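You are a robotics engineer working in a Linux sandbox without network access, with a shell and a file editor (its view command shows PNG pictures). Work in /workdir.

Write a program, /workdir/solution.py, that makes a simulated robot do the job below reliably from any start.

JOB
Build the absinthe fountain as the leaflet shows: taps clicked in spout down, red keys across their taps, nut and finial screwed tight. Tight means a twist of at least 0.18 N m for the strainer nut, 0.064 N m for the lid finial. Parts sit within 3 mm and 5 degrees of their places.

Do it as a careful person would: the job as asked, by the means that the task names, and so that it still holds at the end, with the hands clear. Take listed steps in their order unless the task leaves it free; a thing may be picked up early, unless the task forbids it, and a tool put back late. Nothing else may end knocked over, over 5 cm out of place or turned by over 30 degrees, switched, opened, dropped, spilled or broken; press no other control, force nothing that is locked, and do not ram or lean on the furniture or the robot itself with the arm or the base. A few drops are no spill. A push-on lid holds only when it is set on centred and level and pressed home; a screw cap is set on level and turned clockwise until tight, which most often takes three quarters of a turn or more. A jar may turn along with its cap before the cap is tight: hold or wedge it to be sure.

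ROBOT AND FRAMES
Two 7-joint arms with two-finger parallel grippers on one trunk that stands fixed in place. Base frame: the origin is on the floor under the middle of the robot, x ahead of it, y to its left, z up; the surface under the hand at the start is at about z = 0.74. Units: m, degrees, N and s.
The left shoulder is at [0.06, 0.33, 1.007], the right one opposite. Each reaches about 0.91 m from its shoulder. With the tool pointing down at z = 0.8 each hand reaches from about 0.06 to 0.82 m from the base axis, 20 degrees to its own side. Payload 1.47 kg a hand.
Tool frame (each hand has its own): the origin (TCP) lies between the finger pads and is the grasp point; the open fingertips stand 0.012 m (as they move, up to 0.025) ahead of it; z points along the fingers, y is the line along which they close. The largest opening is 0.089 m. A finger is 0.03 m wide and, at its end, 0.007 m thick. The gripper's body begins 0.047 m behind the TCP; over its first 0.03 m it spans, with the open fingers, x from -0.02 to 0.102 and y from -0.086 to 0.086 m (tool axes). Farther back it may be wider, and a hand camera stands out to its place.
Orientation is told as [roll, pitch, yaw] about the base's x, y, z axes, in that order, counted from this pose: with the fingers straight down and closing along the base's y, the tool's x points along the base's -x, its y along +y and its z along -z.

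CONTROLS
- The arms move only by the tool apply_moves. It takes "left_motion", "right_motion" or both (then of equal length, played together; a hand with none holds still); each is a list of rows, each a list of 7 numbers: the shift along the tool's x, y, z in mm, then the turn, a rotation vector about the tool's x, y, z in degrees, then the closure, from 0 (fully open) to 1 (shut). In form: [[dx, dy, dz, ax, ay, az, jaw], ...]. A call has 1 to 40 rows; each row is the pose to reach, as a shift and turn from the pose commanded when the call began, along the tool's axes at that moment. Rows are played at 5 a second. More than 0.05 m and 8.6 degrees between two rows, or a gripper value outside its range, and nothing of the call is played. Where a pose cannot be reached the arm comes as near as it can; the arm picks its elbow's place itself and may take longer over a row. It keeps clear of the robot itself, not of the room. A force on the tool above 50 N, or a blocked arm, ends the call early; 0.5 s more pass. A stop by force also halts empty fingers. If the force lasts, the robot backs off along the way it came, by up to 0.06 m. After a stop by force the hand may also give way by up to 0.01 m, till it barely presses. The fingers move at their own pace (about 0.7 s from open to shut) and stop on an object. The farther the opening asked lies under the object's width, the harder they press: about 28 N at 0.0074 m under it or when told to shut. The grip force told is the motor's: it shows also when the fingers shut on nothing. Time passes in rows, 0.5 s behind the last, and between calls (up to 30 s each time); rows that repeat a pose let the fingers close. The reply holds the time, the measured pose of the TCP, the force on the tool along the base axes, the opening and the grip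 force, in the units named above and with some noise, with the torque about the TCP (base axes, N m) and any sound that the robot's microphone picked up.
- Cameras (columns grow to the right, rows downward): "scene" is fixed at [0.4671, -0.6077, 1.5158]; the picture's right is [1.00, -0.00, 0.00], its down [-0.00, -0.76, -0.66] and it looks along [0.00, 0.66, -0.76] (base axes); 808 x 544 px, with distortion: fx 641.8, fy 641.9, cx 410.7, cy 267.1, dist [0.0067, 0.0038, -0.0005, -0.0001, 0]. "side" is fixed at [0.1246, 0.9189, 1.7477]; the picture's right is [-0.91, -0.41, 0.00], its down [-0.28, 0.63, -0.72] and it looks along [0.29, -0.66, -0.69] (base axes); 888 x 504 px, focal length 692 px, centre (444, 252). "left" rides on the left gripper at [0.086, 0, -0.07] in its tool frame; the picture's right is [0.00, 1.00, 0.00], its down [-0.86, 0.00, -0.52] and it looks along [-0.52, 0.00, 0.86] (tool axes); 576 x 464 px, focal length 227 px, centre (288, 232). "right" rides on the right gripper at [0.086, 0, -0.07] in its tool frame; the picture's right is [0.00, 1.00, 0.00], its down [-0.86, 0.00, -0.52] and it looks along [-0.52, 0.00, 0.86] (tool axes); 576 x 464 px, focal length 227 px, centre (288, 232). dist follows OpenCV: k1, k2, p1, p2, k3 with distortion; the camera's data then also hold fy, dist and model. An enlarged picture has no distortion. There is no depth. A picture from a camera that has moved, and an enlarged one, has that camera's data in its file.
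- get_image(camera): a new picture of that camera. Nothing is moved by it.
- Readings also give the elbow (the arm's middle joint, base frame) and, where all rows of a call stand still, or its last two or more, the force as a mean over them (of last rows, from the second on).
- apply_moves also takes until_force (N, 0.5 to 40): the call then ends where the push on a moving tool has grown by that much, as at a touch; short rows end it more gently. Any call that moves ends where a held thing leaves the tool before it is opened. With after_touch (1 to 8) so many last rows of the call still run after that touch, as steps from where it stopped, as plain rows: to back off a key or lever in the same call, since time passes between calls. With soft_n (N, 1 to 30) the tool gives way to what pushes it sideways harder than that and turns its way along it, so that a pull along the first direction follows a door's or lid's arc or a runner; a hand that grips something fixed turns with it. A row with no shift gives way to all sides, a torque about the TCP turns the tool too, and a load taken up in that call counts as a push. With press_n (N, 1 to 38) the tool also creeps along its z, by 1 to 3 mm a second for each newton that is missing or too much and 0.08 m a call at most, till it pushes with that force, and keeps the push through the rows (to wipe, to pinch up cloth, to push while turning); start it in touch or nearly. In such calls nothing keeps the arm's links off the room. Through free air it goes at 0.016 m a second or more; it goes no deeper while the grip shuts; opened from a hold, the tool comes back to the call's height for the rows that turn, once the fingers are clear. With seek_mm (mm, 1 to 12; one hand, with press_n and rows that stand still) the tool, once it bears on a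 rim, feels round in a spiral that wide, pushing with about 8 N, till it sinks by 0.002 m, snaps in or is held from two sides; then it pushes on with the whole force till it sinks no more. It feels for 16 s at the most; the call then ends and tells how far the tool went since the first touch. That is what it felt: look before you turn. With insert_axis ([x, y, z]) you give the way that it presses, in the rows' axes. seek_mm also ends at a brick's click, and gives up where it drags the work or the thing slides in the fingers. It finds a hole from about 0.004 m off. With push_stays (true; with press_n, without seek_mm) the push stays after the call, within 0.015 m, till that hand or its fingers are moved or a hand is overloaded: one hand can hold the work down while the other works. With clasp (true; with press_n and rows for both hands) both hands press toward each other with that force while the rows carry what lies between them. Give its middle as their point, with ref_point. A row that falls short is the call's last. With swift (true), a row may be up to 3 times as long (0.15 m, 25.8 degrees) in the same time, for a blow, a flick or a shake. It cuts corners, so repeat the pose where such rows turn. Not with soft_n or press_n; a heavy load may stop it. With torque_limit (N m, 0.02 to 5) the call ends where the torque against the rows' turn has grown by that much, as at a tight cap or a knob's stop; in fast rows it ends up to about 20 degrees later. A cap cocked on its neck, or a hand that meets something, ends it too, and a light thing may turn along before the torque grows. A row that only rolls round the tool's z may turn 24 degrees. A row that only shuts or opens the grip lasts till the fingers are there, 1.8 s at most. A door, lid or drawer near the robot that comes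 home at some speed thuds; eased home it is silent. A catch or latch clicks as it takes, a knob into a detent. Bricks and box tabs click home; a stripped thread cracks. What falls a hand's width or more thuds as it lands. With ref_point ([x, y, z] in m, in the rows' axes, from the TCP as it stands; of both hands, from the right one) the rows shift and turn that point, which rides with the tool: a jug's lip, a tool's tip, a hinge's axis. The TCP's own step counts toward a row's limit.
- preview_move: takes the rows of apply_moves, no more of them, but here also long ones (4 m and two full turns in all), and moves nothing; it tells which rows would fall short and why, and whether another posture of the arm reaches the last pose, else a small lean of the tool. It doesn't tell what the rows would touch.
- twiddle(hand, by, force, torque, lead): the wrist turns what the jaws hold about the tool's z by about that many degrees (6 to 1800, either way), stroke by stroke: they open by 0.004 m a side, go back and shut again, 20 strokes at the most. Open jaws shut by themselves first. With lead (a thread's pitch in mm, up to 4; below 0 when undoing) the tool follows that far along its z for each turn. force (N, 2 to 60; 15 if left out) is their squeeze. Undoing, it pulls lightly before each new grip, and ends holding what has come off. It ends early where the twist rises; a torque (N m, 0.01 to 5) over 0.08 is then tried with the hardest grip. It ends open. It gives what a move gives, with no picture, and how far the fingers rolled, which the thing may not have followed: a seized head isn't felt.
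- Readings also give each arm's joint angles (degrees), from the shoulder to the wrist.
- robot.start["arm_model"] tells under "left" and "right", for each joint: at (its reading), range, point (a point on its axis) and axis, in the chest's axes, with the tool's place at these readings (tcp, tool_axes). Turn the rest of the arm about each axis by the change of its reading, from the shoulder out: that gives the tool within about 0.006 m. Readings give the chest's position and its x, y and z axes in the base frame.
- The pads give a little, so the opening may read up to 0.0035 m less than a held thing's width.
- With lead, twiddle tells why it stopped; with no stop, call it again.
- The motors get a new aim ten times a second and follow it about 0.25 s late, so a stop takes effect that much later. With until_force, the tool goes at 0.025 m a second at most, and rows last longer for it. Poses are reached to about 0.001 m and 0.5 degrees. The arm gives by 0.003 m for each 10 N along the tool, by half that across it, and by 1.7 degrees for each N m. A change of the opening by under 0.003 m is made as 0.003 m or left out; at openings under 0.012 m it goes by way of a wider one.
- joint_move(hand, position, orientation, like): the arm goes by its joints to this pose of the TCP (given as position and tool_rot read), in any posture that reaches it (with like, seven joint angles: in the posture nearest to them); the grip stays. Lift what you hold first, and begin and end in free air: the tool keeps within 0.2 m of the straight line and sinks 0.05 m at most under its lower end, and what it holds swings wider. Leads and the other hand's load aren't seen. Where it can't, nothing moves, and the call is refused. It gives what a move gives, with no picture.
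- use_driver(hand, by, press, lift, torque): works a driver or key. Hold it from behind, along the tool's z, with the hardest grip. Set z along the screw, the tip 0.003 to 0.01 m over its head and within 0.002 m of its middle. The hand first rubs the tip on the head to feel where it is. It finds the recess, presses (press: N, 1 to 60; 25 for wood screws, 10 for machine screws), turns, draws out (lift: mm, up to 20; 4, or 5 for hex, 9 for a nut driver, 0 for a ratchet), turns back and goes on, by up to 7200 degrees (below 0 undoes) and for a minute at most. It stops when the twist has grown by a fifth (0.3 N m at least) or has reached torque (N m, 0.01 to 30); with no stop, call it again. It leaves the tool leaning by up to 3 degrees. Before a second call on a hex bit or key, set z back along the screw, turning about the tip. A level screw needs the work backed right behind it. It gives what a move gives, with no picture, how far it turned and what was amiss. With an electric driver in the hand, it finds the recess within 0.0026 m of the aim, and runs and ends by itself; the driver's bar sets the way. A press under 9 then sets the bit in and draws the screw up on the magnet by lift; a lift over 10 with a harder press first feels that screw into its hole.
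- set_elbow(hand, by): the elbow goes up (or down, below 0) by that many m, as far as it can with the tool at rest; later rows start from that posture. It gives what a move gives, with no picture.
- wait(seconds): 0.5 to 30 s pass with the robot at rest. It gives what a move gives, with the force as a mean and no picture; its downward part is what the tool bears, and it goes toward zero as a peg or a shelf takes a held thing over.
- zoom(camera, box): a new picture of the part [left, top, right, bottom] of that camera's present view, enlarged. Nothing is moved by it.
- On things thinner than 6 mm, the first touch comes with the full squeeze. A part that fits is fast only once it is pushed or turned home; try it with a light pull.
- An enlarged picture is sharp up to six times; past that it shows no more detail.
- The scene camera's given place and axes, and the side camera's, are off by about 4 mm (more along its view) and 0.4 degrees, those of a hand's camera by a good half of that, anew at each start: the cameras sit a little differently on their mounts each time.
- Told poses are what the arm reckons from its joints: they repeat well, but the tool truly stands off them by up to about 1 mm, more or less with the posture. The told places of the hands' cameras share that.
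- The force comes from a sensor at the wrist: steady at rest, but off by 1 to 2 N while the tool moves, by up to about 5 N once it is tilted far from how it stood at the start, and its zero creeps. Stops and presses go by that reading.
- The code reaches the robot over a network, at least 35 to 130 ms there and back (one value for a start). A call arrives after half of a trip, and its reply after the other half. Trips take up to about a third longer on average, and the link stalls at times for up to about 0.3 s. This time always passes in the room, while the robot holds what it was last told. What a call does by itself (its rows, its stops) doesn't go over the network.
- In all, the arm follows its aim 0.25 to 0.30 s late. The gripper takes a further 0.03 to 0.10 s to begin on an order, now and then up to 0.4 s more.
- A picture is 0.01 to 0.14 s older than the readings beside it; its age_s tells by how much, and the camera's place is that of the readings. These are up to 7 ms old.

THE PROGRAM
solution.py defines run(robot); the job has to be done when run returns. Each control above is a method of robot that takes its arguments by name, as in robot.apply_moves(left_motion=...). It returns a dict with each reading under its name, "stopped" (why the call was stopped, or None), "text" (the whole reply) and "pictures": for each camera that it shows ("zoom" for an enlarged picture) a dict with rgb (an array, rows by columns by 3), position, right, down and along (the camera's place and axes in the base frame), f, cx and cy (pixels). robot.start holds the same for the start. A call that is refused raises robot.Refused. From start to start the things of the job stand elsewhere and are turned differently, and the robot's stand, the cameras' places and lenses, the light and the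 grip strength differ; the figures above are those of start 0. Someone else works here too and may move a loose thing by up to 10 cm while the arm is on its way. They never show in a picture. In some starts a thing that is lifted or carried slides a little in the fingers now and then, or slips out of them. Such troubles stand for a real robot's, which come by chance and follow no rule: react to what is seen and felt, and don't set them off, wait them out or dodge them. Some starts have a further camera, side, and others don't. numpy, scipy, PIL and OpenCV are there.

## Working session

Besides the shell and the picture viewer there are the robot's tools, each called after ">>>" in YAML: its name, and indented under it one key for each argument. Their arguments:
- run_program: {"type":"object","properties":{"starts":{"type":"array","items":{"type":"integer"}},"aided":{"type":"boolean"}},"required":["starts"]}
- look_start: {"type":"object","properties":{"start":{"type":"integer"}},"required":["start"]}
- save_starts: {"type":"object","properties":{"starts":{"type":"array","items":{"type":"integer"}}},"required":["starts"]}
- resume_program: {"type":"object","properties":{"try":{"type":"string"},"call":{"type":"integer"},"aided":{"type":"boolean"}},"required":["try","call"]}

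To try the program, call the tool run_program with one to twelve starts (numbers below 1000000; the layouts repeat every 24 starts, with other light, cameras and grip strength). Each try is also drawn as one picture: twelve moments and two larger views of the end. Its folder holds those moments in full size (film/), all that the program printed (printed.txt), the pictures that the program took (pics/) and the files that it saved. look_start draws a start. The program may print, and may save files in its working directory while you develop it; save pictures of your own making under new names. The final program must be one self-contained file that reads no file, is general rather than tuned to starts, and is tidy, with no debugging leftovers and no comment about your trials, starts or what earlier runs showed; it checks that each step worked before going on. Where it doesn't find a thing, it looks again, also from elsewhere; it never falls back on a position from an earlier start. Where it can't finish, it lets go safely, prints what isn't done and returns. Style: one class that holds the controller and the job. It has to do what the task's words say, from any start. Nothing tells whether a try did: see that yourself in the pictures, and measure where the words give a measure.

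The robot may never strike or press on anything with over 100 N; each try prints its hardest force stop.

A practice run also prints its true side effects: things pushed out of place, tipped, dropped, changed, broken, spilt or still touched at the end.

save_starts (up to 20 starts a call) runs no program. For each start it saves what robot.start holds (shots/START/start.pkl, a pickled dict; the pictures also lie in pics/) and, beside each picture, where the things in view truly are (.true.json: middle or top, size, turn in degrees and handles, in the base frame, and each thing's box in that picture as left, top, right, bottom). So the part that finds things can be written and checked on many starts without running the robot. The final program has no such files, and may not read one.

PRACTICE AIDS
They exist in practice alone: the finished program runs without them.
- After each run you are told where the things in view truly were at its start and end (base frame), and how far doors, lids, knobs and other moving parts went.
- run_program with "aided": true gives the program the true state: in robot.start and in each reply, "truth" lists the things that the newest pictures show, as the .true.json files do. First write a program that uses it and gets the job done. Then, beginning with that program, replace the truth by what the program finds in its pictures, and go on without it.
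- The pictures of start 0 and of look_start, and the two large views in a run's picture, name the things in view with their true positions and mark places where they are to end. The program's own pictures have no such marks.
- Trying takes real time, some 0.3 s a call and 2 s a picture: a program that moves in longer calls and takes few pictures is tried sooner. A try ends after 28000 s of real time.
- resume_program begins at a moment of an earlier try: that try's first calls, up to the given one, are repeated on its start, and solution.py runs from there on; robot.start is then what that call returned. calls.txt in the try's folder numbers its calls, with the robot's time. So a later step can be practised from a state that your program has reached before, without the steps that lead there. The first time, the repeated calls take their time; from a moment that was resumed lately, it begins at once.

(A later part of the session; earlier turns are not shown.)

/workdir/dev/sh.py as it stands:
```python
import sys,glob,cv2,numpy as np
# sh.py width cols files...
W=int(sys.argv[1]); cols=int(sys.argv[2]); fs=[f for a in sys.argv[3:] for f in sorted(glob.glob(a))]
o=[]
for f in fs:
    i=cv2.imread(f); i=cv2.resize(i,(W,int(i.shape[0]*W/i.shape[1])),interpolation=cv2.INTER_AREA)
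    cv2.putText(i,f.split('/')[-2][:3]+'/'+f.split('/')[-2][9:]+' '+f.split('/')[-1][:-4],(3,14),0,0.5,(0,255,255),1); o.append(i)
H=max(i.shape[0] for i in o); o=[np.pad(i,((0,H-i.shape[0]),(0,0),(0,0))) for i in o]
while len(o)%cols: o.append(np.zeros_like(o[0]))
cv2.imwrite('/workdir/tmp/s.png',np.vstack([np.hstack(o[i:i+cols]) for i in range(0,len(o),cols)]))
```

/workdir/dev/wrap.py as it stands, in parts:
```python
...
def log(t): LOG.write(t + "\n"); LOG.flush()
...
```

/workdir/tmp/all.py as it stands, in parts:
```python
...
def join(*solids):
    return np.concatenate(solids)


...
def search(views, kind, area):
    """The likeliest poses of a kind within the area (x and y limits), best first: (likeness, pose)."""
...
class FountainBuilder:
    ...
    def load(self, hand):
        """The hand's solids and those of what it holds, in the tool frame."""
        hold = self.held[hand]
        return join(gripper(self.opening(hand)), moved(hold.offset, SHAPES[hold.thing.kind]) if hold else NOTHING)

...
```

```bash
cd /workdir; cat > tmp/th.py <<'E'
import re,glob,sys,numpy as np
for f in sorted(glob.glob('runs/05[2678]*/log.txt')+glob.glob('runs/06[1-9]*/log.txt')):
    L=open(f).read().split('\n'); kind=None; o=[]
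    for i,l in enumerate(L):
        m=re.match(r'== take (\w+)',l)
        if m: kind=m[1]; 
        if "press_n" in l and "press_n" not in L[i-1] and l.startswith('#') and kind in('nut','finial'):
            j=[k for k in range(i-1,i-25,-1) if L[k].startswith('#') and ' apply ' in L[k]]
            a=[k for k in j if 'until_force' in L[k]]; n=0
            while j[n+1] in a or 'until_force' in L[j[n+2]] and j[n+2]>i-8 and not any(x.startswith('   m') for x in L[j[n+2]:j[n+1]]): n+=1
            P=lambda s,key='p':np.array(eval(re.search(key+r'=(\[.*?\])',s)[1]))
            pre,st=L[j[n+1]],L[j[0]]; pr=[x for x in L[i:i+4] if 'press_n' in x][0]
            o.append(f"{kind[:3]} n{n} d={np.round(P(st)-P(pre),1)} F={np.round(P(st,'F')-P(pre,'F'),1)} then F={np.round(P(pr,'F')-P(pre,'F'),1)}")
    keys=[re.search(r', ([\d.]+) deg',l)[1] for l in L if re.match(r'== #.*the key (sits|is off)',l)]
    t=[i for i,l in enumerate(L) if 'the finial sits' in l]
    late=[re.search(r', ([\d.]+) deg',l)[1] for l in L[t[0]:] if re.match(r'== #.*the key (sits|is off)',l)][:6] if t else ''
    print(f[5:-8],' | '.join(o).replace('[ ','[').replace('  ',' '),' '.join(late))
E
python3 tmp/th.py; python3 dev/sh.py 1400 1 runs/061_start18/m1058_80_nut.jpg
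```

```text
052_start0 nut n0 d=[1.8 1.3 -6.1] F=[3.9 2.8 0.6] then F=[5.1 3.8 4. ] | fin n0 d=[0.6 -1. -7.3] F=[-0.1 0.3 1.3] then F=[-0.6 0.2 3.5] | fin n1 d=[24.5 44.4 -42.6] F=[-0.3 -0.3 0.4] then F=[0.1 -0.7 7.2] 6.2 0.5 1.6 5.4 0.8 3.8
052_start2 nut n0 d=[-0.1 1.6 -6.5] F=[2.6 1.9 0.6] then F=[0.7 1.8 5.9] | fin n0 d=[-0.1 -0.8 -10.2] F=[0.1 -0.1 1.4] then F=[0. -0.3 4.9] | fin n1 d=[27.2 44. -42.3] F=[-0.5 -0.1 0.7] then F=[-1.5 -1.6 10.3] 0.6 1.9 2.6 2.9
052_start3 nut n0 d=[0.7 1.2 -7.6] F=[2.3 1.9 0. ] then F=[1.1 1.7 5.1] | fin n0 d=[0.4 0.5 -7.4] F=[-0.1 0.4 1.1] then F=[-1.2 0.3 5.5] | fin n1 d=[26.3 -47.5 -43.9] F=[-0.6 0.  0.9] then F=[-2.2 1.8 8.5] 3.0 2.3 1.7 1.8
052_start5 nut n0 d=[0.3 -0.8 -8.4] F=[0.3 0.1 0.9] then F=[-1.1 -0.6 4.7] | fin n0 d=[ 0.  -0.1 -11.4] F=[0.5 0. 1.7] then F=[-0.7 1.4 7.2] | fin n1 d=[25. -44.5 -42.4] F=[-0.2 0.3 0.4] then F=[-1.3 1.5 10. ] 3.6 1.6 1.8 2.7 1.8
056_start10 nut n0 d=[1.8 -0.3 -9.2] F=[3.9 -2.5 -0.5] then F=[2. -1.2 4.7] | fin n0 d=[ 0.3 -0.6 -13.7] F=[0.6 -0.7 1.3] then F=[-0.2 0.  5.1] | fin n1 d=[26.5 -44.3 -42.5] F=[-0.1 -0.1 0.3] then F=[-0.9 0.8 9.1] 0.2 0.2 0.0 0.7
056_start11 nut n0 d=[0.5 0. -8.8] F=[0.4 -0.3 1.3] then F=[1.5 -0.5 6.1] | fin n0 d=[-0.3  0.6 -11.4] F=[0. 0. 1.2] then F=[-0.6 -0.1 3.7] | fin n1 d=[13.5 -48.5 -43.5] F=[-0.1 0.1 0.6] then F=[-1.8 0.5 9.4] 18.0 2.2 0.3 2.8 2.6
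056_start12 nut n0 d=[0.3 0.8 -8.3] F=[0. 0.9 1.1] then F=[-2.5 1.6 3.9] | fin n0 d=[-0.6  0.7 -13.4] F=[-0.3 0.  1. ] then F=[-0.5 -0.5 3.2] | fin n1 d=[25.4 43.6 -43.3] F=[-0.1 -0.1 0.6] then F=[-0.9 -1.6 7.9] 12.6 0.3 8.2 3.4 1.1 12.8
056_start9 nut n0 d=[0.5 0.8 -9.4] F=[0.1 0.2 0.7] then F=[2.3 2. 4.4] | fin n0 d=[ 0.1 -0.2 -11.6] F=[-0.1 -0.3 0.9] then F=[-0.2 0.  0.5] | fin n1 d=[24.8 -44.3 -43.5] F=[-0.4 0.  0.8] then F=[-0.7 0.2 3.9] 1.5 0.3 1.0 0.5
057_start13 nut n0 d=[ 0.8  0.4 -10. ] F=[2.4 -0.1 0.6] then F=[2.1 1. 4.8] | fin n0 d=[0. -0.2 -6.6] F=[-0.2 -0.1 1.3] then F=[-1.  0.2 5.1] | fin n1 d=[24.4 -45.1 -42.2] F=[-0.2 0.1 0.3] then F=[-0.6 1.1 11.2] 0.2 3.0 2.0 2.0 1.1 1.3
057_start28 nut n0 d=[-0.5 -0.9 -10. ] F=[-0.2 -0.5 1.2] then F=[-2. -1.2 3.5] | fin n0 d=[-0.2  0.9 -11.7] F=[0.2 0.3 1.5] then F=[-0.7 -0.2 3.9] | fin n1 d=[26.4 43.2 -42.9] F=[0.1 -0.1 0.5] then F=[-0.6 -1.1 8.2] 0.9 0.3 0.5 0.2 1.5 0.3
057_start30 nut n0 d=[0.4 0.4 -8.1] F=[0.4 -0.5 1.1] then F=[-0.3 -0.2 4.1] | fin n0 d=[-0.3 -0.1 -7.9] F=[0.3 0.2 0.9] then F=[-0.5 -0.3 4. ] | fin n1 d=[12.4 49.4 -43.6] F=[0.1 -0.2 0.3] then F=[-1.3 -0.6 7.4] 1.2 0.4 0.1 0.2 2.9 1.3
057_start31 nut n0 d=[-0.3 0.3 -8.6] F=[-0.7 0.  0.8] then F=[-4.4 1.2 4.8] | fin n0 d=[0. -0.6 -9.9] F=[0.1 0. 1. ] then F=[-0.9 -0.6 5.8] | fin n1 d=[24.5 43.3 -41.9] F=[0.1 0.1 -0.1] then F=[-1.8 -2.  8.6] 0.3 0.7 0.2 0.6 0.6 0.2
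057_start36 nut n0 d=[1.2 1.3 -5.7] F=[2.7 2.3 -0.8] then F=[2. 2.1 2.6] | fin n0 d=[-0.1  0.1 -12.7] F=[0.3 -0.2 0.8] then F=[0.1 -0.4 3.1] | fin n1 d=[26. -44. -42.8] F=[-0.3 0.2 0.7] then F=[-0.7 1.2 8.9] 0.9 0.4 0.9 0.4 0.7 0.4
058_start26 nut n0 d=[1.  1.5 -9.4] F=[2.7 1.4 0.7] then F=[2.8 1.2 3.9] | fin n0 d=[ 0.  0.1 -11.4] F=[0. 0. 1.9] then F=[0. -0.3 3.7] | fin n1 d=[26.1 -43. -42.5] F=[-0.8 -0.1 0.4] then F=[-1.7 0.6 7. ] 1.7 1.2 2.3 0.3 12.1 11.5
058_start35 nut n0 d=[ 1.1 -1.6 -10. ] F=[2.2 -2.  0.2] then F=[1.6 -2.1 3.2] | fin n0 d=[ 0.4 -0.4 -11.6] F=[0.5 -0.1 0.8] then F=[-0.6 -0.7 5.1] | fin n1 d=[13.6 -48.8 -42.6] F=[-0.1 0.  0.7] then F=[-1.7 0.6 8.1] | fin n1 d=[-6.  74.6 -46.1] F=[-1.9 0.6 1. ] then F=[-2.1 3.  3. ] | fin n1 d=[-11.3 82.9 -64.9] F=[-3.8 4.6 2.7] then F=[-2.3 5.5 3.9] | fin n1 d=[-9.8 81.9 -76. ] F=[0.4 2.4 -1.5] then F=[-0.1 3.9 -0.7] | fin n1 d=[-15.8 82. -88.4] F=[-1.4 4.  2.1] then F=[-4.3 6.5 5.7] | fin n1 d=[-13.8  83.7 -102.6] F=[-1.5 2.5 -0.6] then F=[-1.8 3.9 0.5] | fin n1 d=[-11.  80.6 -117.7] F=[-0.4 0.3 -1.3] then F=[-0.7 -1.  0.2] | fin n1 d=[-10.3  80.3 -117. ] F=[-1.5 2.2 -2.9] then F=[-0.9 -0.5 -0.8] | fin n1 d=[-10.4  79.8 -125.1] F=[-1.7 1.7 -3. ] then F=[-2.5 -1.  7.8] | fin n1 d=[-12.6  79.2 -127.2] F=[-1.7 0.7 -0.7] then F=[-1.4 -0.4 0.9] | fin n1 d=[-11.6  79. -126. ] F=[-2.5 3. -1.8] then F=[-0.8 -0.1 -0.8] | fin n1 d=[-15.  79.5 -126. ] F=[-2.9 2.1 -1. ] then F=[-1.9 -0.8 1.3] | fin n1 d=[15.1 -48.7 -43.6] F=[-0.5 0.  0.4] then F=[-1.8 1.6 7.6] 3.7 0.4 0.6 0.2 24.8 1.4
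058_start37 nut n0 d=[0.5 0.4 -9. ] F=[1.3 -1.1 -0.3] then F=[1.6 -0.7 4.8] | fin n0 d=[0.6 -0.6 -8.8] F=[0.1 0.3 0.9] then F=[-0.6 0.2 3.9] | fin n1 d=[24.9 -45.9 -41.8] F=[-0.4 0.4 0.2] then F=[-2.3 3.3 9. ] | fin n1 d=[23. -44.4 -41.4] F=[-0.2 0.3 0.4] then F=[-2.1 2.1 10.2] 8.8 0.5 3.3 0.3 20.8 8.1
058_start54 nut n0 d=[0.6 0.4 -8.4] F=[-0.1 -0.2 1.5] then F=[-1.6 -0.9 5.7] | fin n0 d=[-0.2  0.3 -10.6] F=[-0.2 0.  1.4] then F=[-1.2 0.  6.1] | fin n1 d=[12.1 49. -44. ] F=[-0.2 -0.3 0.6] then F=[0.1 -0.1 9.5] 1.0 2.2 0.5 0.3 2.2 29.8
058_start60 nut n0 d=[-0.1 0.6 -9.7] F=[0.6 -0.1 1.2] then F=[-0.2 -0.3 4.3] | fin n0 d=[ 0.3  0. -11.4] F=[0.3 0.1 1.4] then F=[-0.2 -0.2 3.4] | fin n1 d=[25.3 -45.2 -43.8] F=[-0.1 0.2 0.6] then F=[-1.2 0.7 7.2] 1.1 0.5 1.2 1.8 6.4 6.5
061_start14  
061_start15 nut n0 d=[0.7 -0.4 -7.9] F=[0.5 -0.3 1. ] then F=[-0.9 0.5 4.2] | fin n0 d=[-0.7  1.3 -11.4] F=[0.4 0. 1. ] then F=[0.2 0.2 0.8] 1.6 0.4 0.2 0.3
061_start16 nut n0 d=[0.4 -1.3 -9.3] F=[1. -1.1 0.3] then F=[1.3 -2.5 3.5] | fin n0 d=[-0.2  0.6 -13.6] F=[-0.2 0.4 0.1] then F=[0.5 0.9 2.8] 7.0 0.8 2.2 0.7 1.9
061_start17 nut n0 d=[0.2 1.3 -6.8] F=[1.7 2.1 1.1] then F=[0.9 2.4 4.4] | fin n0 d=[-0.1 0.1 -8.8] F=[0.1 0.4 0.6] then F=[-0.1 -0.5 5. ] 1.1 0.5 0.3 0.4
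061_start18 nut n0 d=[ 2.  -0.5 -11.8] F=[3.6 -1.7 -2.6] then F=[1. -0.8 4.6] | fin n0 d=[0.2 0. -6.4] F=[-0.3 0.3 1.3] then F=[-1. -0.5 4.7] 9.1 0.4 5.7 1.0 7.2 7.2
061_start19  
```

View /workdir/tmp/s.png

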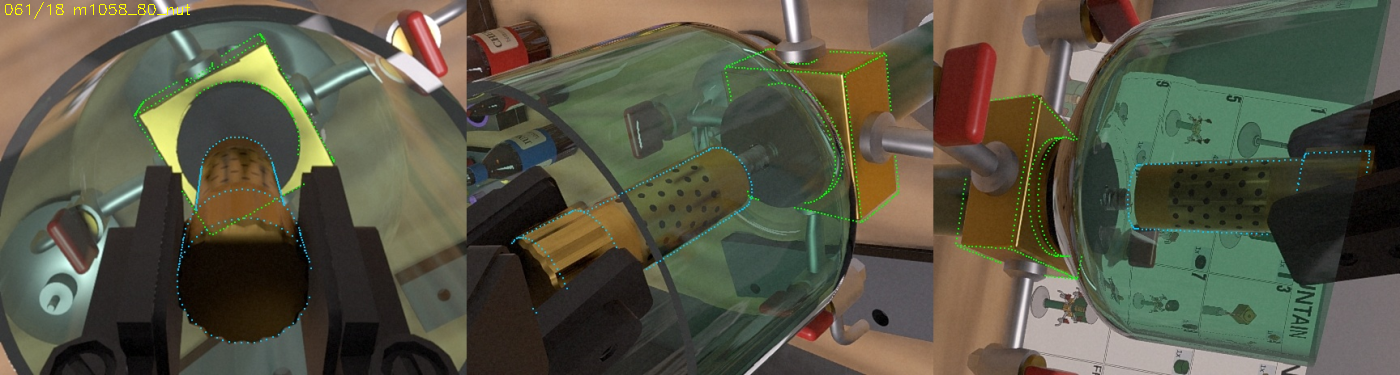

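```bash
cd /workdir; grep "^==\|survey" runs/061_start19/log.txt | cut -c1-420 | sed -n '1,12p;/1253s/,$p' | head -50; ls runs/061_start19 | grep -v "^m" | head -60 | tr '\n' ' '
```

```text
== step sleeve at call 0 clock 0.0 real 0 cpu 1
   survey foot(723,39,0;0.63) bowl(790,190,0;0.59) lid(704,335,0;0.75) sleeve(774,-169,0;0.62) hub(606,-147,0;0.60) nut(500,-232,88;0.59) key(733,-244,0;0.60) key(576,4,0;0.59) key(653,-254,0;0.55) finial(584,39,100;0.63) tap holder(524,182,0;0.69) tap(503,105,0;0.52) tap(511,261,0;0.52) tap(508,209,0;0.51) tap(506,157,0;0.51) key holder(522,-96,0;0.82) seal(683,-125,0;0.39)
== step sleeve at call 92 clock 201.4 real 489 cpu 202
== take finial at [0.584 0.039 0.755] w=23 left lean 0 cost 1.4 -> left lean 0 cost 1.4 STOPOVER
== take sleeve at [ 0.774 -0.169  0.739] w=31.6 right lean 50 cost 1.5 -> right lean 50 cost 1.2 
== #213 412s the sleeve sits: 0.3 mm, 0.1 degrees
== step hub at call 213 clock 411.8 real 704 cpu 232
== take hub at [ 0.606 -0.147  0.739] w=54 right lean 20 cost 1.4 -> right lean 20 cost 1.2 
== #282 518s the hub sits: 2.8 mm, 0.3 degrees
== step tap at call 282 clock 517.5 real 847 cpu 253
== take tap at [0.503 0.105 0.763] w=6 left lean 25 cost 1.7 -> left lean 25 cost 2.3 
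== #371 651s the tap sits: 0.9 mm, 0.9 degrees
== #728 1253s the key sits: 0.9 mm, 1.8 degrees
== step key at call 728 clock 1252.8 real 1827 cpu 393
== #733 1264s SETBACK no key was found
== step key at call 733 clock 1264.1 real 1835 cpu 393
   survey foot(689,42,0;0.63) bowl(790,190,0;0.53) lid(704,335,0;0.71) nut(500,-233,88;0.55) key(692,-100,104;0.34) finial(621,223,100;0.54) tap holder(524,182,0;0.73) key holder(522,-96,0;0.68) seal(683,-125,0;0.51)
== step key at call 767 clock 1337.0 real 1966 cpu 451
== take key at [ 0.692 -0.1    0.753] w=22.6 right lean 4 cost 2.3 -> right lean 4 cost 1.2 STOPOVER
== #783 1405s SETBACK the right hand closed to 29 mm instead of 22.6
== step key at call 785 clock 1408.6 real 2037 cpu 465
   survey foot(690,44,0;0.63) bowl(790,190,0;0.52) lid(704,335,0;0.70) nut(501,-232,88;0.56) key(686,-99,104;0.32) finial(623,222,100;0.59) tap holder(525,182,0;0.75) key holder(522,-95,0;0.74) seal(688,-124,0;0.52)
== step key at call 820 clock 1483.2 real 2166 cpu 524
== take key at [ 0.686 -0.099  0.754] w=22.6 right lean 44 cost 2.8 -> right lean 60 cost 2.4 STOPOVER
== #836 1539s SETBACK the right hand closed to 26 mm instead of 22.6
== step key at call 838 clock 1542.9 real 2208 cpu 528
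   survey foot(689,42,0;0.63) bowl(790,190,0;0.45) lid(704,335,0;0.71) nut(500,-234,88;0.60) key(691,-91,104;0.32) finial(622,222,100;0.60) tap holder(524,182,0;0.78) key holder(522,-95,0;0.78) seal(684,-131,0;0.60)
== step key at call 873 clock 1616.5 real 2360 cpu 598
== take key at [ 0.691 -0.091  0.753] w=22.6 right lean 44 cost 3.1 -> right lean 60 cost 2.9 STOPOVER
== #883 1664s SETBACK the key isn't where it was
== step key at call 883 clock 1664.0 real 2397 cpu 601
   survey foot(689,43,0;0.63) bowl(790,190,0;0.53) lid(704,335,0;0.72) nut(501,-231,88;0.53) key(691,-91,104;0.33) finial(622,222,100;0.56) tap holder(525,182,0;0.75) key holder(522,-95,0;0.75) seal(685,-130,0;0.58)
== step key at call 923 clock 1744.1 real 2534 cpu 669
== take key at [ 0.691 -0.091  0.753] w=22.6 right lean 44 cost 3.3 -> right lean 60 cost 5.1 STOPOVER
== #934 1793s SETBACK the key isn't where it was
== step key at call 934 clock 1793.0 real 2574 cpu 673
   survey foot(690,43,0;0.63) bowl(790,190,0;0.57) lid(704,335,0;0.73) nut(500,-233,88;0.56) key(689,-91,104;0.31) finial(622,223,100;0.60) tap holder(524,183,0;0.80) key holder(522,-95,0;0.81) seal(685,-131,0;0.65)
== step key at call 1000 clock 1938.3 real 2816 cpu 797
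== take key at [ 0.689 -0.091  0.753] w=22.6 right lean 44 cost 3.0 -> right lean 60 cost 3.8 STOPOVER
== #1011 1987s SETBACK the key isn't where it was
== step key at call 1011 clock 1986.7 real 2851 cpu 801
   survey foot(689,42,0;0.63) bowl(790,190,0;0.52) lid(704,335,0;0.71) nut(501,-232,88;0.59) key(694,-91,104;0.31) finial(622,222,100;0.63) tap holder(525,182,0;0.77) key holder(522,-96,0;0.79) seal(684,-130,0;0.57)
== step key at call 1049 clock 2066.1 real 2982 cpu 875
== take key at [ 0.694 -0.091  0.753] w=22.6 right lean 44 cost 3.5 -> right lean 60 cost 5.2 STOPOVER
== #1059 2114s SETBACK the key isn't where it was
== #1063 2122s not done: key, seal, bowl, nut, lid, finial
calls.txt film.png log.txt printed.txt route1593.pkl route1618.pkl s0000_sleeve.pkl s0092_sleeve.pkl s0213_hub.pkl s0282_tap.pkl s0371_tap.pkl s0441_tap.pkl s0508_tap.pkl s0577_key.pkl s0639_key.pkl s0683_key.pkl s0728_key.pkl s0733_key.pkl s0767_key.pkl s0785_key.pkl s0820_key.pkl s0838_key.pkl s0873_key.pkl s0883_key.pkl s0923_key.pkl s0934_key.pkl s1000_key.pkl s1011_key.pkl s1049_key.pkl solution.py 
```

>>> look_start:
  start: 19

```text
clock: 0.0
left_position: [0.442, 0.1363, 1.0369]
left_tool_rot: [-0.1, 0.0, 0.0]
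left_ft_force: [0.0, 0.0, 0.0]
left_moment: [0.0, 0.0, 0.0]
left_grip_width: 0.0889
left_grip_force: 0.2
left_joint angles: [44.7, -10.3, -16.4, 116.0, -3.0, 73.8, -150.6]
left_elbow: [0.068, 0.342, 1.3038]
right_position: [0.5766, -0.3167, 1.0107]
right_tool_rot: [0.0, -0.1, 0.0]
right_ft_force: [0.0, 0.0, 0.0]
right_moment: [0.0, 0.0, 0.0]
right_grip_width: 0.0889
right_grip_force: 0.0
right_joint angles: [113.8, -42.0, -87.8, 97.8, -42.2, 85.6, -149.4]
right_elbow: [0.1871, -0.487, 1.226]
chest position: [0.0001, -0.0002, 1.0069]
chest axes: [[1.0, 0.0004, 0.0], [-0.0004, 1.0, 0.0], [0.0, 0.0, 1.0]]
pictures: runs/062_start19/pics/000_scene.png, runs/062_start19/pics/000_right.png, runs/062_start19/pics/000_left.png, runs/062_start19/pics/000_side.png
```

```bash
cd /workdir; python3 - <<'E'
import cv2,json,numpy as np,glob
o=[]
for c in ('scene','side','right'):
    J=json.load(open(f'runs/062_start19/pics/000_{c}.json')); im=cv2.imread(f'runs/062_start19/pics/000_{c}.png')
    g=lambda k:np.array(J[k]); d=np.array([0.685,-0.12,0.75])-g('position'); f=J.get('f',J.get('fx'))
    u,v=int(J['cx']+f*d@g('right')/(d@g('along'))),int(J['cy']+f*d@g('down')/(d@g('along')))
    o.append(cv2.resize(im[max(v-40,0):v+40,u-40:u+40],(400,400),interpolation=cv2.INTER_CUBIC))
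cv2.imwrite('tmp/a.png',np.hstack(o))
E
ls runs/061_start19/m07[6-9]* runs/061_start19/m08*jpg | grep jpg | tr '\n' ' '; python3 dev/sh.py 600 2 tmp/../runs/061_start19/m077*_key.jpg runs/061_start19/m083*key.jpg runs/061_start19/m088*key.jpg; python3 -c "
import cv2,numpy as np;a=cv2.imread('/workdir/tmp/a.png');b=cv2.imread('/workdir/tmp/s.png');print(b.shape);cv2.imwrite('/workdir/tmp/s.png',np.vstack([a,b[:1000]]))"
```

```text
runs/061_start19/m0767_59_foot.jpg runs/061_start19/m0767_60_foot.jpg runs/061_start19/m0767_61_foot.jpg runs/061_start19/m0767_62_foot.jpg runs/061_start19/m0767_63_foot.jpg runs/061_start19/m0767_64_foot.jpg runs/061_start19/m0777_65_key.jpg runs/061_start19/m0820_66_foot.jpg runs/061_start19/m0820_67_foot.jpg runs/061_start19/m0820_68_foot.jpg runs/061_start19/m0820_69_foot.jpg runs/061_start19/m0820_70_foot.jpg runs/061_start19/m0820_71_foot.jpg runs/061_start19/m0830_72_key.jpg runs/061_start19/m0873_73_foot.jpg runs/061_start19/m0873_74_foot.jpg runs/061_start19/m0873_75_foot.jpg runs/061_start19/m0873_76_foot.jpg runs/061_start19/m0873_77_foot.jpg runs/061_start19/m0873_78_foot.jpg runs/061_start19/m0883_79_key.jpg (966, 1200, 3)
```

View /workdir/tmp/s.png

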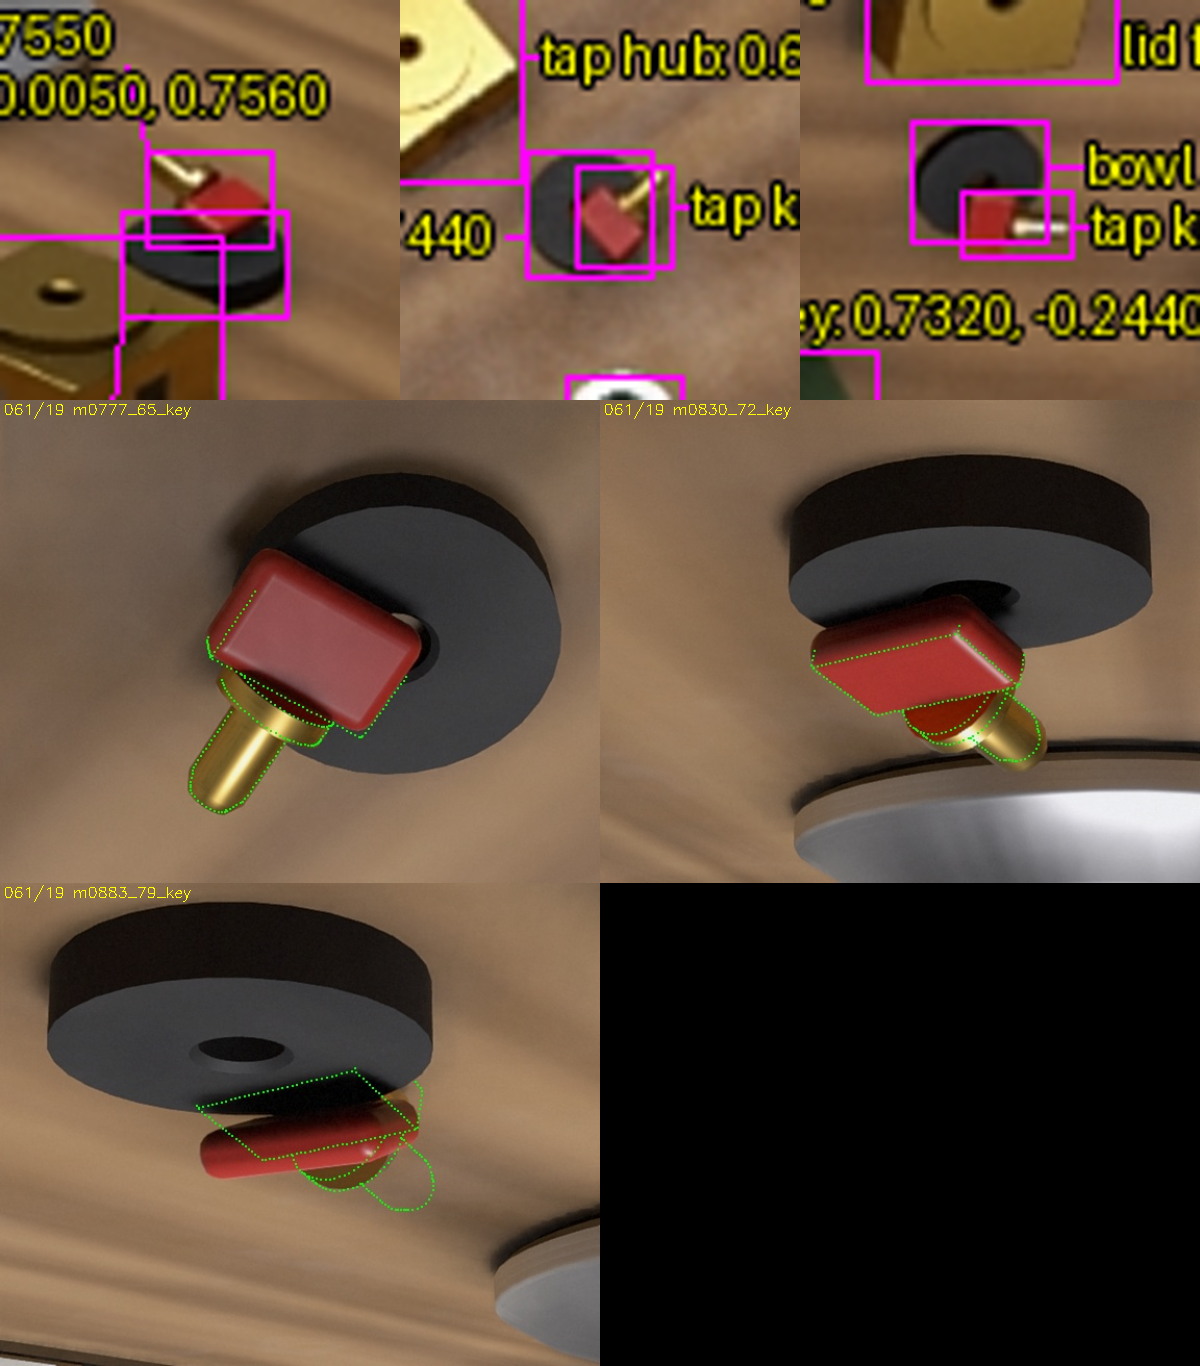

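>>> save_starts:
  starts: [19,20,21,22,23,43,67,44,45,46,47]

```text
shots/19: start.pkl, pics/000_scene.true.json, pics/000_right.true.json, pics/000_left.true.json, pics/000_side.true.json
shots/20: start.pkl, pics/000_scene.true.json, pics/000_right.true.json, pics/000_left.true.json, pics/000_side.true.json
shots/21: start.pkl, pics/000_scene.true.json, pics/000_right.true.json, pics/000_left.true.json, pics/000_side.true.json
shots/22: start.pkl, pics/000_scene.true.json, pics/000_right.true.json, pics/000_left.true.json, pics/000_side.true.json
shots/23: start.pkl, pics/000_scene.true.json, pics/000_right.true.json, pics/000_left.true.json, pics/000_side.true.json
shots/43: start.pkl, pics/000_scene.true.json, pics/000_right.true.json, pics/000_left.true.json, pics/000_side.true.json
shots/67: start.pkl, pics/000_scene.true.json, pics/000_right.true.json, pics/000_left.true.json, pics/000_side.true.json
shots/44: start.pkl, pics/000_scene.true.json, pics/000_right.true.json, pics/000_left.true.json, pics/000_side.true.json
shots/45: start.pkl, pics/000_scene.true.json, pics/000_right.true.json, pics/000_left.true.json, pics/000_side.true.json
shots/46: start.pkl, pics/000_scene.true.json, pics/000_right.true.json, pics/000_left.true.json, pics/000_side.true.json
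shots/47: start.pkl, pics/000_scene.true.json, pics/000_right.true.json, pics/000_left.true.json, pics/000_side.true.json
```

```bash
cd /workdir; ls shots; python3 - <<'E'
import json,glob,os
for d in sorted(glob.glob('shots/*'),key=lambda s:int(s.split('/')[1])):
    T={}
    for f in glob.glob(d+'/pics/*.true.json'):
        J=json.load(open(f)); J=J.get('things',J) if isinstance(J,dict) else J
        for t in J:
            m=t.get('centre') or t.get('top') or t.get('middle'); T[(t['name'],tuple(m))]=t
    usual={'tap key':(.756,.762),'stem sleeve':(.79,),'tap hub':(.755,),'bowl seal':(.744,),'fountain bowl':(.782,),'fountain lid':(.765,),'drip tap':(.761,),'strainer nut':(.752,),'lid finial':(.751,)}
    print(d,[ (n,m) for n,m in T if n in usual and round(m[2],3) not in usual[n]],[m for n,m in T if 'foot' in n], sorted({n for n,m in T if n not in usual and 'foot' not in n}))
E
```

```text
0
1
10
11
12
13
19
2
20
21
22
23
3
4
43
44
45
46
47
5
6
67
7
8
9
shots/0 [] [] ['tap holder']
shots/1 [] [] ['tap holder']
shots/2 [] [] ['key holder']
shots/3 [] [] ['tap holder']
shots/4 [] [] ['tap holder']
shots/5 [] [] ['tap holder']
shots/6 [] [] ['key holder']
shots/7 [] [] ['tap holder']
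shots/8 [] [] ['tap holder']
shots/9 [] [] ['key holder']
shots/10 [] [] ['long baffle']
shots/11 [] [] ['tap holder']
shots/12 [] [] ['tap holder']
shots/13 [] [] ['tap holder']
shots/19 [('tap key', (0.691, -0.114, 0.755))] [] ['tap holder']
shots/20 [] [] ['tap holder']
shots/21 [] [] ['carrying post']
shots/22 [] [] ['tap holder']
shots/23 [] [] ['key holder']
shots/43 [('tap key', (0.691, -0.114, 0.755))] [] ['key holder']
shots/44 [] [] ['key holder']
shots/45 [] [] ['tap holder']
shots/46 [] [] ['key holder']
shots/47 [] [] ['key holder']
shots/67 [('tap key', (0.691, -0.114, 0.755))] [] ['tap holder']
```

```bash
cd /workdir; cat src/d_wide.py
```

```text
# ---------------------------------------------------------------- finding things by colour in wide pictures

# Typical colours as they differ from the table's wood: log red/green, log blue/green, brightness.
PALETTE = {
    "wood": [(0, 0, 0), (0, 0, -0.25), (-0.05, 0.1, 0.1), (0.05, -0.08, -0.1)],
    "steel": [(-0.27, 0.32, 0.4), (-0.27, 0.32, -0.1), (-0.18, 0.24, 0), (-0.27, 0.32, -0.5), (-0.15, 0.22, -0.6)],
    "brass": [(-0.22, 0.05, 0.45), (-0.1, -0.2, 0.25), (-0.03, -0.35, -0.2), (0.1, -0.7, -0.2), (0.25, -1, -0.3)],
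    "red": [(0.3, 0.1, -0.1), (0.8, 0.1, -0.3)],
    "green": [(-0.22, -0.02, -0.15), (-0.4, 0.1, -0.25), (-0.7, -0.1, -0.4)],
}
COLOUR = {name: i for i, name in enumerate(PALETTE)}
COLOUR.update(glass=COLOUR["green"], black=COLOUR["steel"])
WORKSPACE = ((0.25, 1.0), (-0.55, 0.55))
NEARBY = np.array([shift(x, y) @ turn(2, a) for x, y, a in product((-1, 0, 1), (-1, 0, 1), (-3, 0, 3))])


def classify(view):
    """Each pixel's share in each colour of the palette."""
    red, blue, light = np.moveaxis(view.colours, -1, 0)
    brown = (red > 0.08) & (red < 0.6) & (blue < -0.1) & (blue > -0.7) & (light > 2.2)
    colours = view.colours - (np.median(view.colours[brown], axis=0) if brown.any() else 0)
    gaps = np.dstack([np.min([(((colours - sample) / (0.07, 0.1, 0.2)) ** 2).sum(-1) for sample in samples], 0)
                      for samples in PALETTE.values()])
    shares = np.exp((gaps.min(-1, keepdims=True) - gaps) / 2)
    return (shares / shares.sum(-1, keepdims=True)).astype(np.float32)


def uncovered(view, solids):
    """One where the picture shows none of the solids, zero on them and at its border."""
    mask = np.zeros(view.colours.shape[:2], np.uint8)
    mask[2:-2, 2:-2] = 1
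    for solid in solids[(solids["size"] > 0).all(1)]:
        points = surface(solid[None], 10 * MM)
        points = points[(points - view.eye) @ view.camera[:3, 2] > 5 * MM]
        if len(points):
            cv2.fillConvexPoly(mask, cv2.convexHull(np.rint(project(view, points)).astype(np.int32)), 0)
    return mask


def poll(views, points, colours):
    """For each view, how much the points show these colours, and whether it sees them at all."""
    shares, seen = [], []
    for view in views:
        height, width = view.open.shape
        u, v = np.moveaxis(np.clip(project(view, points) + 0.5, 0, (width - 1, height - 1)).astype(int), -1, 0)
        seen.append(view.open[v, u])
        shares.append(view.shares[v, u, colours] * seen[-1])
    return np.array(shares), np.array(seen)


def template(solids):
    """Coloured points inside resting solids, and points on the table round them."""
    solids = solids[(solids["size"] > 0).all(1)]
    skin = surface(solids)
    cloud = np.random.default_rng(0).uniform(skin.min(0), skin.max(0), (4000, 3))
    depth = distance(solids, cloud)
    inside = np.nonzero(depth.min(0) < -MM)[0][:40]
    directions = circle(1, 0, 0.25)
    rim = skin[(skin @ directions.T).argmax(0)] * (1, 1, 0) + directions * 5 * MM
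    lengths = np.r_[0, np.cumsum(np.linalg.norm(np.roll(rim, -1, 0) - rim, axis=1))]
    around = [np.interp(spaced(24, 1) * lengths[-1], lengths[:-1], rim[:, i], period=lengths[-1]) for i in range(3)]
    return Record(inside=cloud[inside], around=np.stack(around, 1), raised=skin[:, 2].min() > 3 * MM,
                  colours=np.array([COLOUR[c] for c in solids["colour"][depth.argmin(0)[inside]]]))


def likeness(views, shape, places):
    """How much the views look as if the template stood at each of the places, from 0 to 1."""
    def spread(points):
        return points @ places[:, :3, :3].transpose(0, 2, 1) + places[:, None, :3, 3]

    shares, seen = poll(views, spread(shape.inside), shape.colours)
    filled = shares.sum((0, 2)) / (seen.sum((0, 2)) + 0.3 * len(shape.inside))
    shares, seen = poll(views, spread(shape.around), COLOUR["wood"])
    if shape.raised:
        shares = shares + poll(views, spread(shape.around), COLOUR["black"])[0]
    return filled * (shares.max(0).sum(1) + 1) / (seen.max(0).sum(1) + 2)


def cells(area, step, height):
    return np.stack(np.meshgrid(np.arange(*area[0], step), np.arange(*area[1], step), [height], indexing="ij"), -1)[:, :, 0]


def bare(views, points):
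    """Whether some view sees wood through each point."""
    return poll(views, points, COLOUR["wood"])[0].max(0) > 0.6


def table_top(views):
    """The x and y limits of the wooden top, as far as the views show it."""
    grid = cells(WORKSPACE, 5 * MM, TABLE)
    patches, _ = ndimage.label(ndimage.binary_opening(bare(views, grid), iterations=2))
    top = grid[patches == np.bincount(patches[patches > 0], minlength=2).argmax()]
    return np.stack([top.min(0), top.max(0)], 1)[:2]


def search(views, kind, area):
    """The likeliest poses of a kind within the area (x and y limits), best first: (likeness, pose)."""
    found = []
    for rest in RESTS[kind]:
        lying = resting(kind, rest)
        shape = template(moved(lying, SHAPES[kind]))
        reach = np.linalg.norm(shape.around, axis=1)
        grid = cells(area, np.clip(reach.min() / 5, 2 * MM, 5 * MM), TABLE).reshape(-1, 3)
        core = np.linalg.norm(shape.inside[:, :2], axis=1).argmin()
        shares, seen = poll(views, grid + shape.inside[core] * Z, shape.colours[core])
        grid = grid[shares.sum(0) > 0.3 * seen.sum(0)]
        grid = grid[bare(views, grid[:, None] + circle(reach.max() + 0.02 * shape.raised, 0, 1)).mean(1) > 0.3]
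        yaws = np.arange(0, 360, 15 if np.ptp(reach) > 3 * MM else 360)
        scores = np.array([likeness(views, shape, pose(grid, rot(2, yaw))) for yaw in yaws])
        best, turned = scores.max(0), yaws[scores.argmax(0)]
        while len(grid) and best.max() > 0.2:
            i = best.argmax()
            near = pose(grid[i], rot(2, turned[i])) @ NEARBY
            for _ in range(3):
                scores = likeness(views, shape, near)
                near = near[scores.argmax()] @ NEARBY
            found.append((scores.max() * (1 if rest is RESTS[kind][0] else 0.85), near[len(near) // 2] @ lying))
            best = best * (np.linalg.norm(grid - grid[i], axis=1) > 1.5 * reach.min()) * (best > best[i] - 0.3)
    return sorted(found, key=lambda entry: -entry[0])


def find_clutter(views, area, things):
    """Points on walls round whatever stands on or beside the wooden top and is none of the known things."""
    step = 10 * MM
    grid = cells(((area[0, 0] + step, 1.15), (-0.7, 0.7)), step, TABLE)
    wood, seen = poll(views, grid, COLOUR["wood"])
    known = cKDTree(skin_of(*things)[:, :2]).query(grid[..., :2])[0] < 15 * MM
    covered = ndimage.binary_opening((wood.sum(0) < 0.55 * seen.sum(0)) & ~known, np.ones((2, 2)))
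    covered |= ndimage.binary_closing(covered, np.ones((7, 7))) & ~known
    heights = np.arange(0, 0.24, step)
    beside = area[1, 0] - grid[..., 1:2]
    filled = covered[..., None] & ((beside < -2 * step) | (heights < 1.5 * beside))
    return (grid[:, :, None] + heights[:, None] * Z)[filled & ~ndimage.binary_erosion(filled)]


def middle(thing):
    skin = skin_of(thing)
    return (skin.min(0) + skin.max(0)) / 2


def on_table(thing, unsure, turns):
    """A thing to be fitted that may have slid (mm) and turned (degrees) on the table."""
    return make_body(SHAPES[thing.kind], thing.pose, (unsure, unsure, 0.6), (0, 0, turns))


def rate(views, kind, at, likely=1.0):
    """A thing fitted to wide views, with a score for how sure it is."""
    thing = make_thing(kind, at)
    body = on_table(thing, 3, 8)
    fit(views, [body], 1.2 * MM)
    thing.pose, thing.likely, thing.score = body.pose, likely, likely * body.quality
    return thing


def candidates(views, kind, area, count):
    """Things of a kind that the views may show."""
    found = [rate(views, kind, at, likely) for likely, at in search(views, kind, area)[:count + 3]]
    for thing in found[:2]:
        if kind in ("hub", "nut", "finial") and abs(thing.pose[2, 2]) < 0.5:
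            found.append(rate(views, kind, about(middle(thing), 180) @ thing.pose, thing.likely))
        elif kind == "hub":
            found.append(rate(views, kind, thing.pose @ shift(z=30) @ turn(0, 180), 0.7 * thing.likely))
    return found


def taps_in(views, holder):
    """The taps that the holder may hold, with their pegs to either side."""
    return [rate(views, "tap", holder.pose @ turn(2, a) @ slot, 0.8) for a in (0, 180) for slot in TAP_SLOTS]


def follow_foot(views, area, built):
    """Shifts what is built to where the views show its foot."""
    for foot in [thing for thing in built if thing.kind == "foot"]:
        found = [rate(views, "foot", foot.pose)] + candidates(views, "foot", area, 1)
        ways = [(other.pose - foot.pose)[:3, 3] * (1, 1, 0) for other in found]
        scores = [other.score / other.likely - np.linalg.norm(way) for other, way in zip(found, ways)]
        for thing in built:
            thing.pose = pose(ways[np.argmax(scores)]) @ thing.pose


def recognise(views, area, known):
    """The things on the table besides the known ones; each keeps the other poses that it may be in as rivals."""
    def cover(things):
        for view in views:
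            view.open &= uncovered(view, solids_of(*things))
            view.blockers = join(view.blockers, opaque(solids_of(*things)))

    def choose(found, count):
        for _ in range(count):
            best = max(found, key=lambda thing: thing.score, default=None)
            if best and best.score > 0.3:
                near = [np.linalg.norm(middle(thing) - middle(best)) < 20 * MM + 0.3 * np.ptp(SKINS[best.kind]) for thing in found]
                best.rivals = [thing.pose for thing, close in zip(found, near)
                               if close and thing is not best and thing.score > 0.6 * best.score]
                found = [thing for thing, close in zip(found, near) if not close]
                things.append(best)
                if best.kind != "tap holder":
                    cover([best])

    def lacking(kind):
        return COUNT.get(kind, 1) - sum(thing.kind == kind for thing in known + things)

    things = []
    for view in views:
        view.open, view.blockers = uncovered(view, view.hands), view.hands
    follow_foot(views, area, known)
    cover(known)
    for kind in RESTS:
        if lacking(kind):
            choose(candidates(views, kind, area, lacking(kind)), lacking(kind))
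        if things and things[-1].kind == kind == "tap holder":
            holder = things[-1]
            choose(taps_in(views, holder), lacking("tap"))
            cover([holder])
    return things
```

```bash
cd /workdir; ls dev tmp | tr '\n' ' ' | cut -c1-1500; echo; grep -l "recognise" dev/*.py; sed -n 1,75p dev/wrap.py | cut -c1-220; du -sh runs; ls runs/*/ -d | wc -l; find runs -name "*view*" | head
```

```text
dev: build.py e10.py e11.py e12.py e13.py e14.py e15.py e16.py e17.py e18.py e19.py e2.py e20.py e21.py e22.py e23.py e24.py e25.py e26.py e27.py e28.py e29.py e3.py e30.py e4.py e5.py e6.py e7.py e8.py e9.py ed.py geo.py k1.py k2.py k3.py k4.py k5.py kin.py lg.py lib.py m1.py mk.sh prof.py q1.py sh.py shapefit.py sheet.py show.py t.py t10.py t11.py t12.py t13.py t14.py t2.py t3.py t9.py wrap.py x_fin.py x_nut.py x_nut2.py x_nut3.py x_nut4.py x_nut5.py x_nut6.py x_sq.py x_watch.py xlib.py y.py  tmp: a.png a.txt all.py b.png b.txt c.png c0.png c1.png c2.png c3.png c4.png c5.png c6.png c7.png cnt.py e1.py hd.py k.py k1.py k2.py k3.py k4.py k5.py m.py m.txt ny.py o1 o1.txt o2 o2.txt s.png s1.png s2.png sc0.png sc1.png sc2.png th.py world0.pkl world1.pkl world2.pkl world3.pkl world4.pkl world5.pkl world6.pkl world7.pkl 

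dev/t.py


# ================= development wrapper
import pickle, base64, time, zlib, traceback, re
LOG = open("log.txt", "w")
class Proxy:
    def __init__(s, robot, n=0):
        s._r, s.n, s.Refused = robot, n, robot.Refused
        s.start = robot.start
    def __getattr__(s, name):
        f = getattr(s._r, name)
        def call(**kw):
            s.n += 1
            try: L = f(**kw)
            except s.Refused as e:
                log(f"#{s.n} {name} REFUSED {e} {kw.get('hand')} {np.round(kw.get('position', 0), 3)} {np.round(kw.get('like', 0))} | {getattr(s, 'q', '')}"); raise
            s.q = [L.get(h + "_joint angles") for h in HANDS]
            if name not in ("zoom", "wait"):
                hs = [h for h in HANDS if h + "_motion" in kw or kw.get("hand") == h]
                t = " | ".join(f"{h[0]} p={np.round(np.array(L[h+'_position'])*1000,1).tolist()} r={L[h+'_tool_rot']} F={L[h+'_ft_force']} M={L[h+'_moment']} w={L[h+'_grip_width']*1000:.1f}" for h in hs)
                rows = [kw[h + "_motion"] for h in hs if h + "_motion" in kw]
                ex = {k: v for k, v in kw.items() if k not in ("left_motion", "right_motion", "hand", "position", "orientation", "like")}
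                log(f"#{s.n} {L['clock']} {name[:5]} {[(len(r), np.round(r[-1],1).tolist()) for r in rows] or ''} {ex or ''} {t} {(L['stopped'] or '')[:70]} {' '.join(re.findall('heard.*', L['text']))}".replace(", ", ","
            return L
        return call
def log(t): LOG.write(t + "\n"); LOG.flush()
def overlay(view, bodies):
    im = (255 * (view.rgb / 255.) ** (1 / 1.3)).astype(np.uint8).copy()
    for k, b in enumerate(bodies):
        p, _ = edges(moved(b.pose, b.solids), view.eye, max(0.5 * MM, 5 * np.linalg.norm(b.pose[:3, 3] - view.eye) / view.f))
        p = p[((p - view.eye) @ view.camera[:3, 2] > 0.01)]
        p = p[~hidden(view.blockers, view.eye, p, 0.3 * MM)]
        for u, w in project(view, p) + 0.5:
            if 0 <= u < im.shape[1] - 1 and 0 <= w < im.shape[0] - 1: im[int(w):int(w) + 2, int(u):int(u) + 2] = [(0, 255, 0), (0, 200, 255), (255, 0, 255)][k % 3]
    return im
_make_view = make_view
def make_view(picture, camera, blockers):
    v = _make_view(picture, camera, blockers); v.rgb = picture["rgb"]; v.lens = {k: picture[k] for k in ("f", "cx", "cy")}; return v
_route = route
def route(hand, start, goal, solids, world, random, spread):
    t = time.process_time(); w = _route(hand, start, goal, solids, world, random, spread)
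    if w is None or spread:
        log(f"   route {hand} spread {spread} {w and len(w)} {time.process_time()-t:.0f}s")
        if w is None and spread == 0: pickle.dump((hand, start, goal, solids, world.data.astype(np.float32)), open(f"route{int(time.time()-T0)}.pkl", "wb"))
    return w
class Dev(FountainBuilder):
    k = 0
    def measure(self, views, things, bodies):
        before = [b.pose.copy() for b in bodies]
        import copy; b0 = copy.deepcopy(bodies)
        super().measure(views, things, bodies)
        self.k += 1; name = f"m{self.robot.n:04d}_{self.k % 100:02d}_{things[0].kind}"
        ims = [overlay(v, bodies) for v in views]; H = max(i.shape[0] for i in ims)
        cv2.imwrite(name + ".jpg", np.hstack([np.pad(i, ((0, H - i.shape[0]), (0, 0), (0, 0))) for i in ims])[..., ::-1])
        pickle.dump(([dict(rgb=cv2.imencode(".jpg", v.rgb, [1, 97])[1], lens=v.lens, camera=v.camera, blockers=v.blockers, hands=v.hands) for v in views], b0), open(name + ".pkl", "wb"))
        log(f"   {name} " + " ".join(f"q={b.quality:.2f}/{b.seen} d={np.round((apply(b.pose,b.pivot)-apply(p,b.pivot))/MM,1).tolist()} r={np.round(Rotation.from_matrix(b.pose[:3,:3]@p[:3,:3].T).as_rotvec(degrees=True),1)
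    def report(self, text):
        if isinstance(text, Exception) and not isinstance(text, Setback): log("SETBACK CRASH " + traceback.format_exc())
        super().report(text); log(f"== #{self.robot.n} {self.reading['clock']:.0f}s {'SETBACK ' * isinstance(text, Setback)}{text}")
    def twist(self, hand, thing):
        t = super().twist(hand, thing)
        if self.jaws[hand] == 0 and thing.kind != 'foot': log(f"   twist {t:.3f} from {thing.turned:.0f}")
        return t
    def inspect(self, thing, stance=None):
        r = super().inspect(thing, stance); d, a = difference(place_of(thing.seat) @ SYMMETRY[thing.kind][thing.index], thing.pose)
        log(f"   inspect {thing.kind} {np.round(d/MM,1)} {np.round(a,1)}"); return r
    def survey(self):
        super().survey(); log("   survey " + " ".join(f"{t.kind}({t.pose[0,3]*1000:.0f},{t.pose[1,3]*1000:.0f},{angle(t.pose[:3,2],Z):.0f};{t.score:.2f})" for t in self.things if not t.built or t.kind == "foot"))
    def plan_turning(self, thing):
        s = super().plan_turning(thing); log(f"== turning {s.hand} lean {angle(s.tool[:3,2],-Z):.0f} arc {s.arc.first}..{s.arc.last} cost {s.cost:.1f}"); return s
    def take(self, plan):
        f = lambda s: f"{s.hand} lean {angle(s.tool[:3,2],-Z):.0f} cost {s.cost:.1f}" if hasattr(s, "tool") else "held"
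        log(f"== take {plan.thing.kind} at {np.round(plan.thing.pose[:3,3],3)} w={plan.pick.grip.width} {f(plan.pick)} -> {f(plan.put)} {'STOPOVER' * hasattr(plan, 'place')}{'RELAY' * hasattr(plan, 'meeting')}")
        return super().take(plan)
    def step(self, kind):
2.8G	runs
98
```

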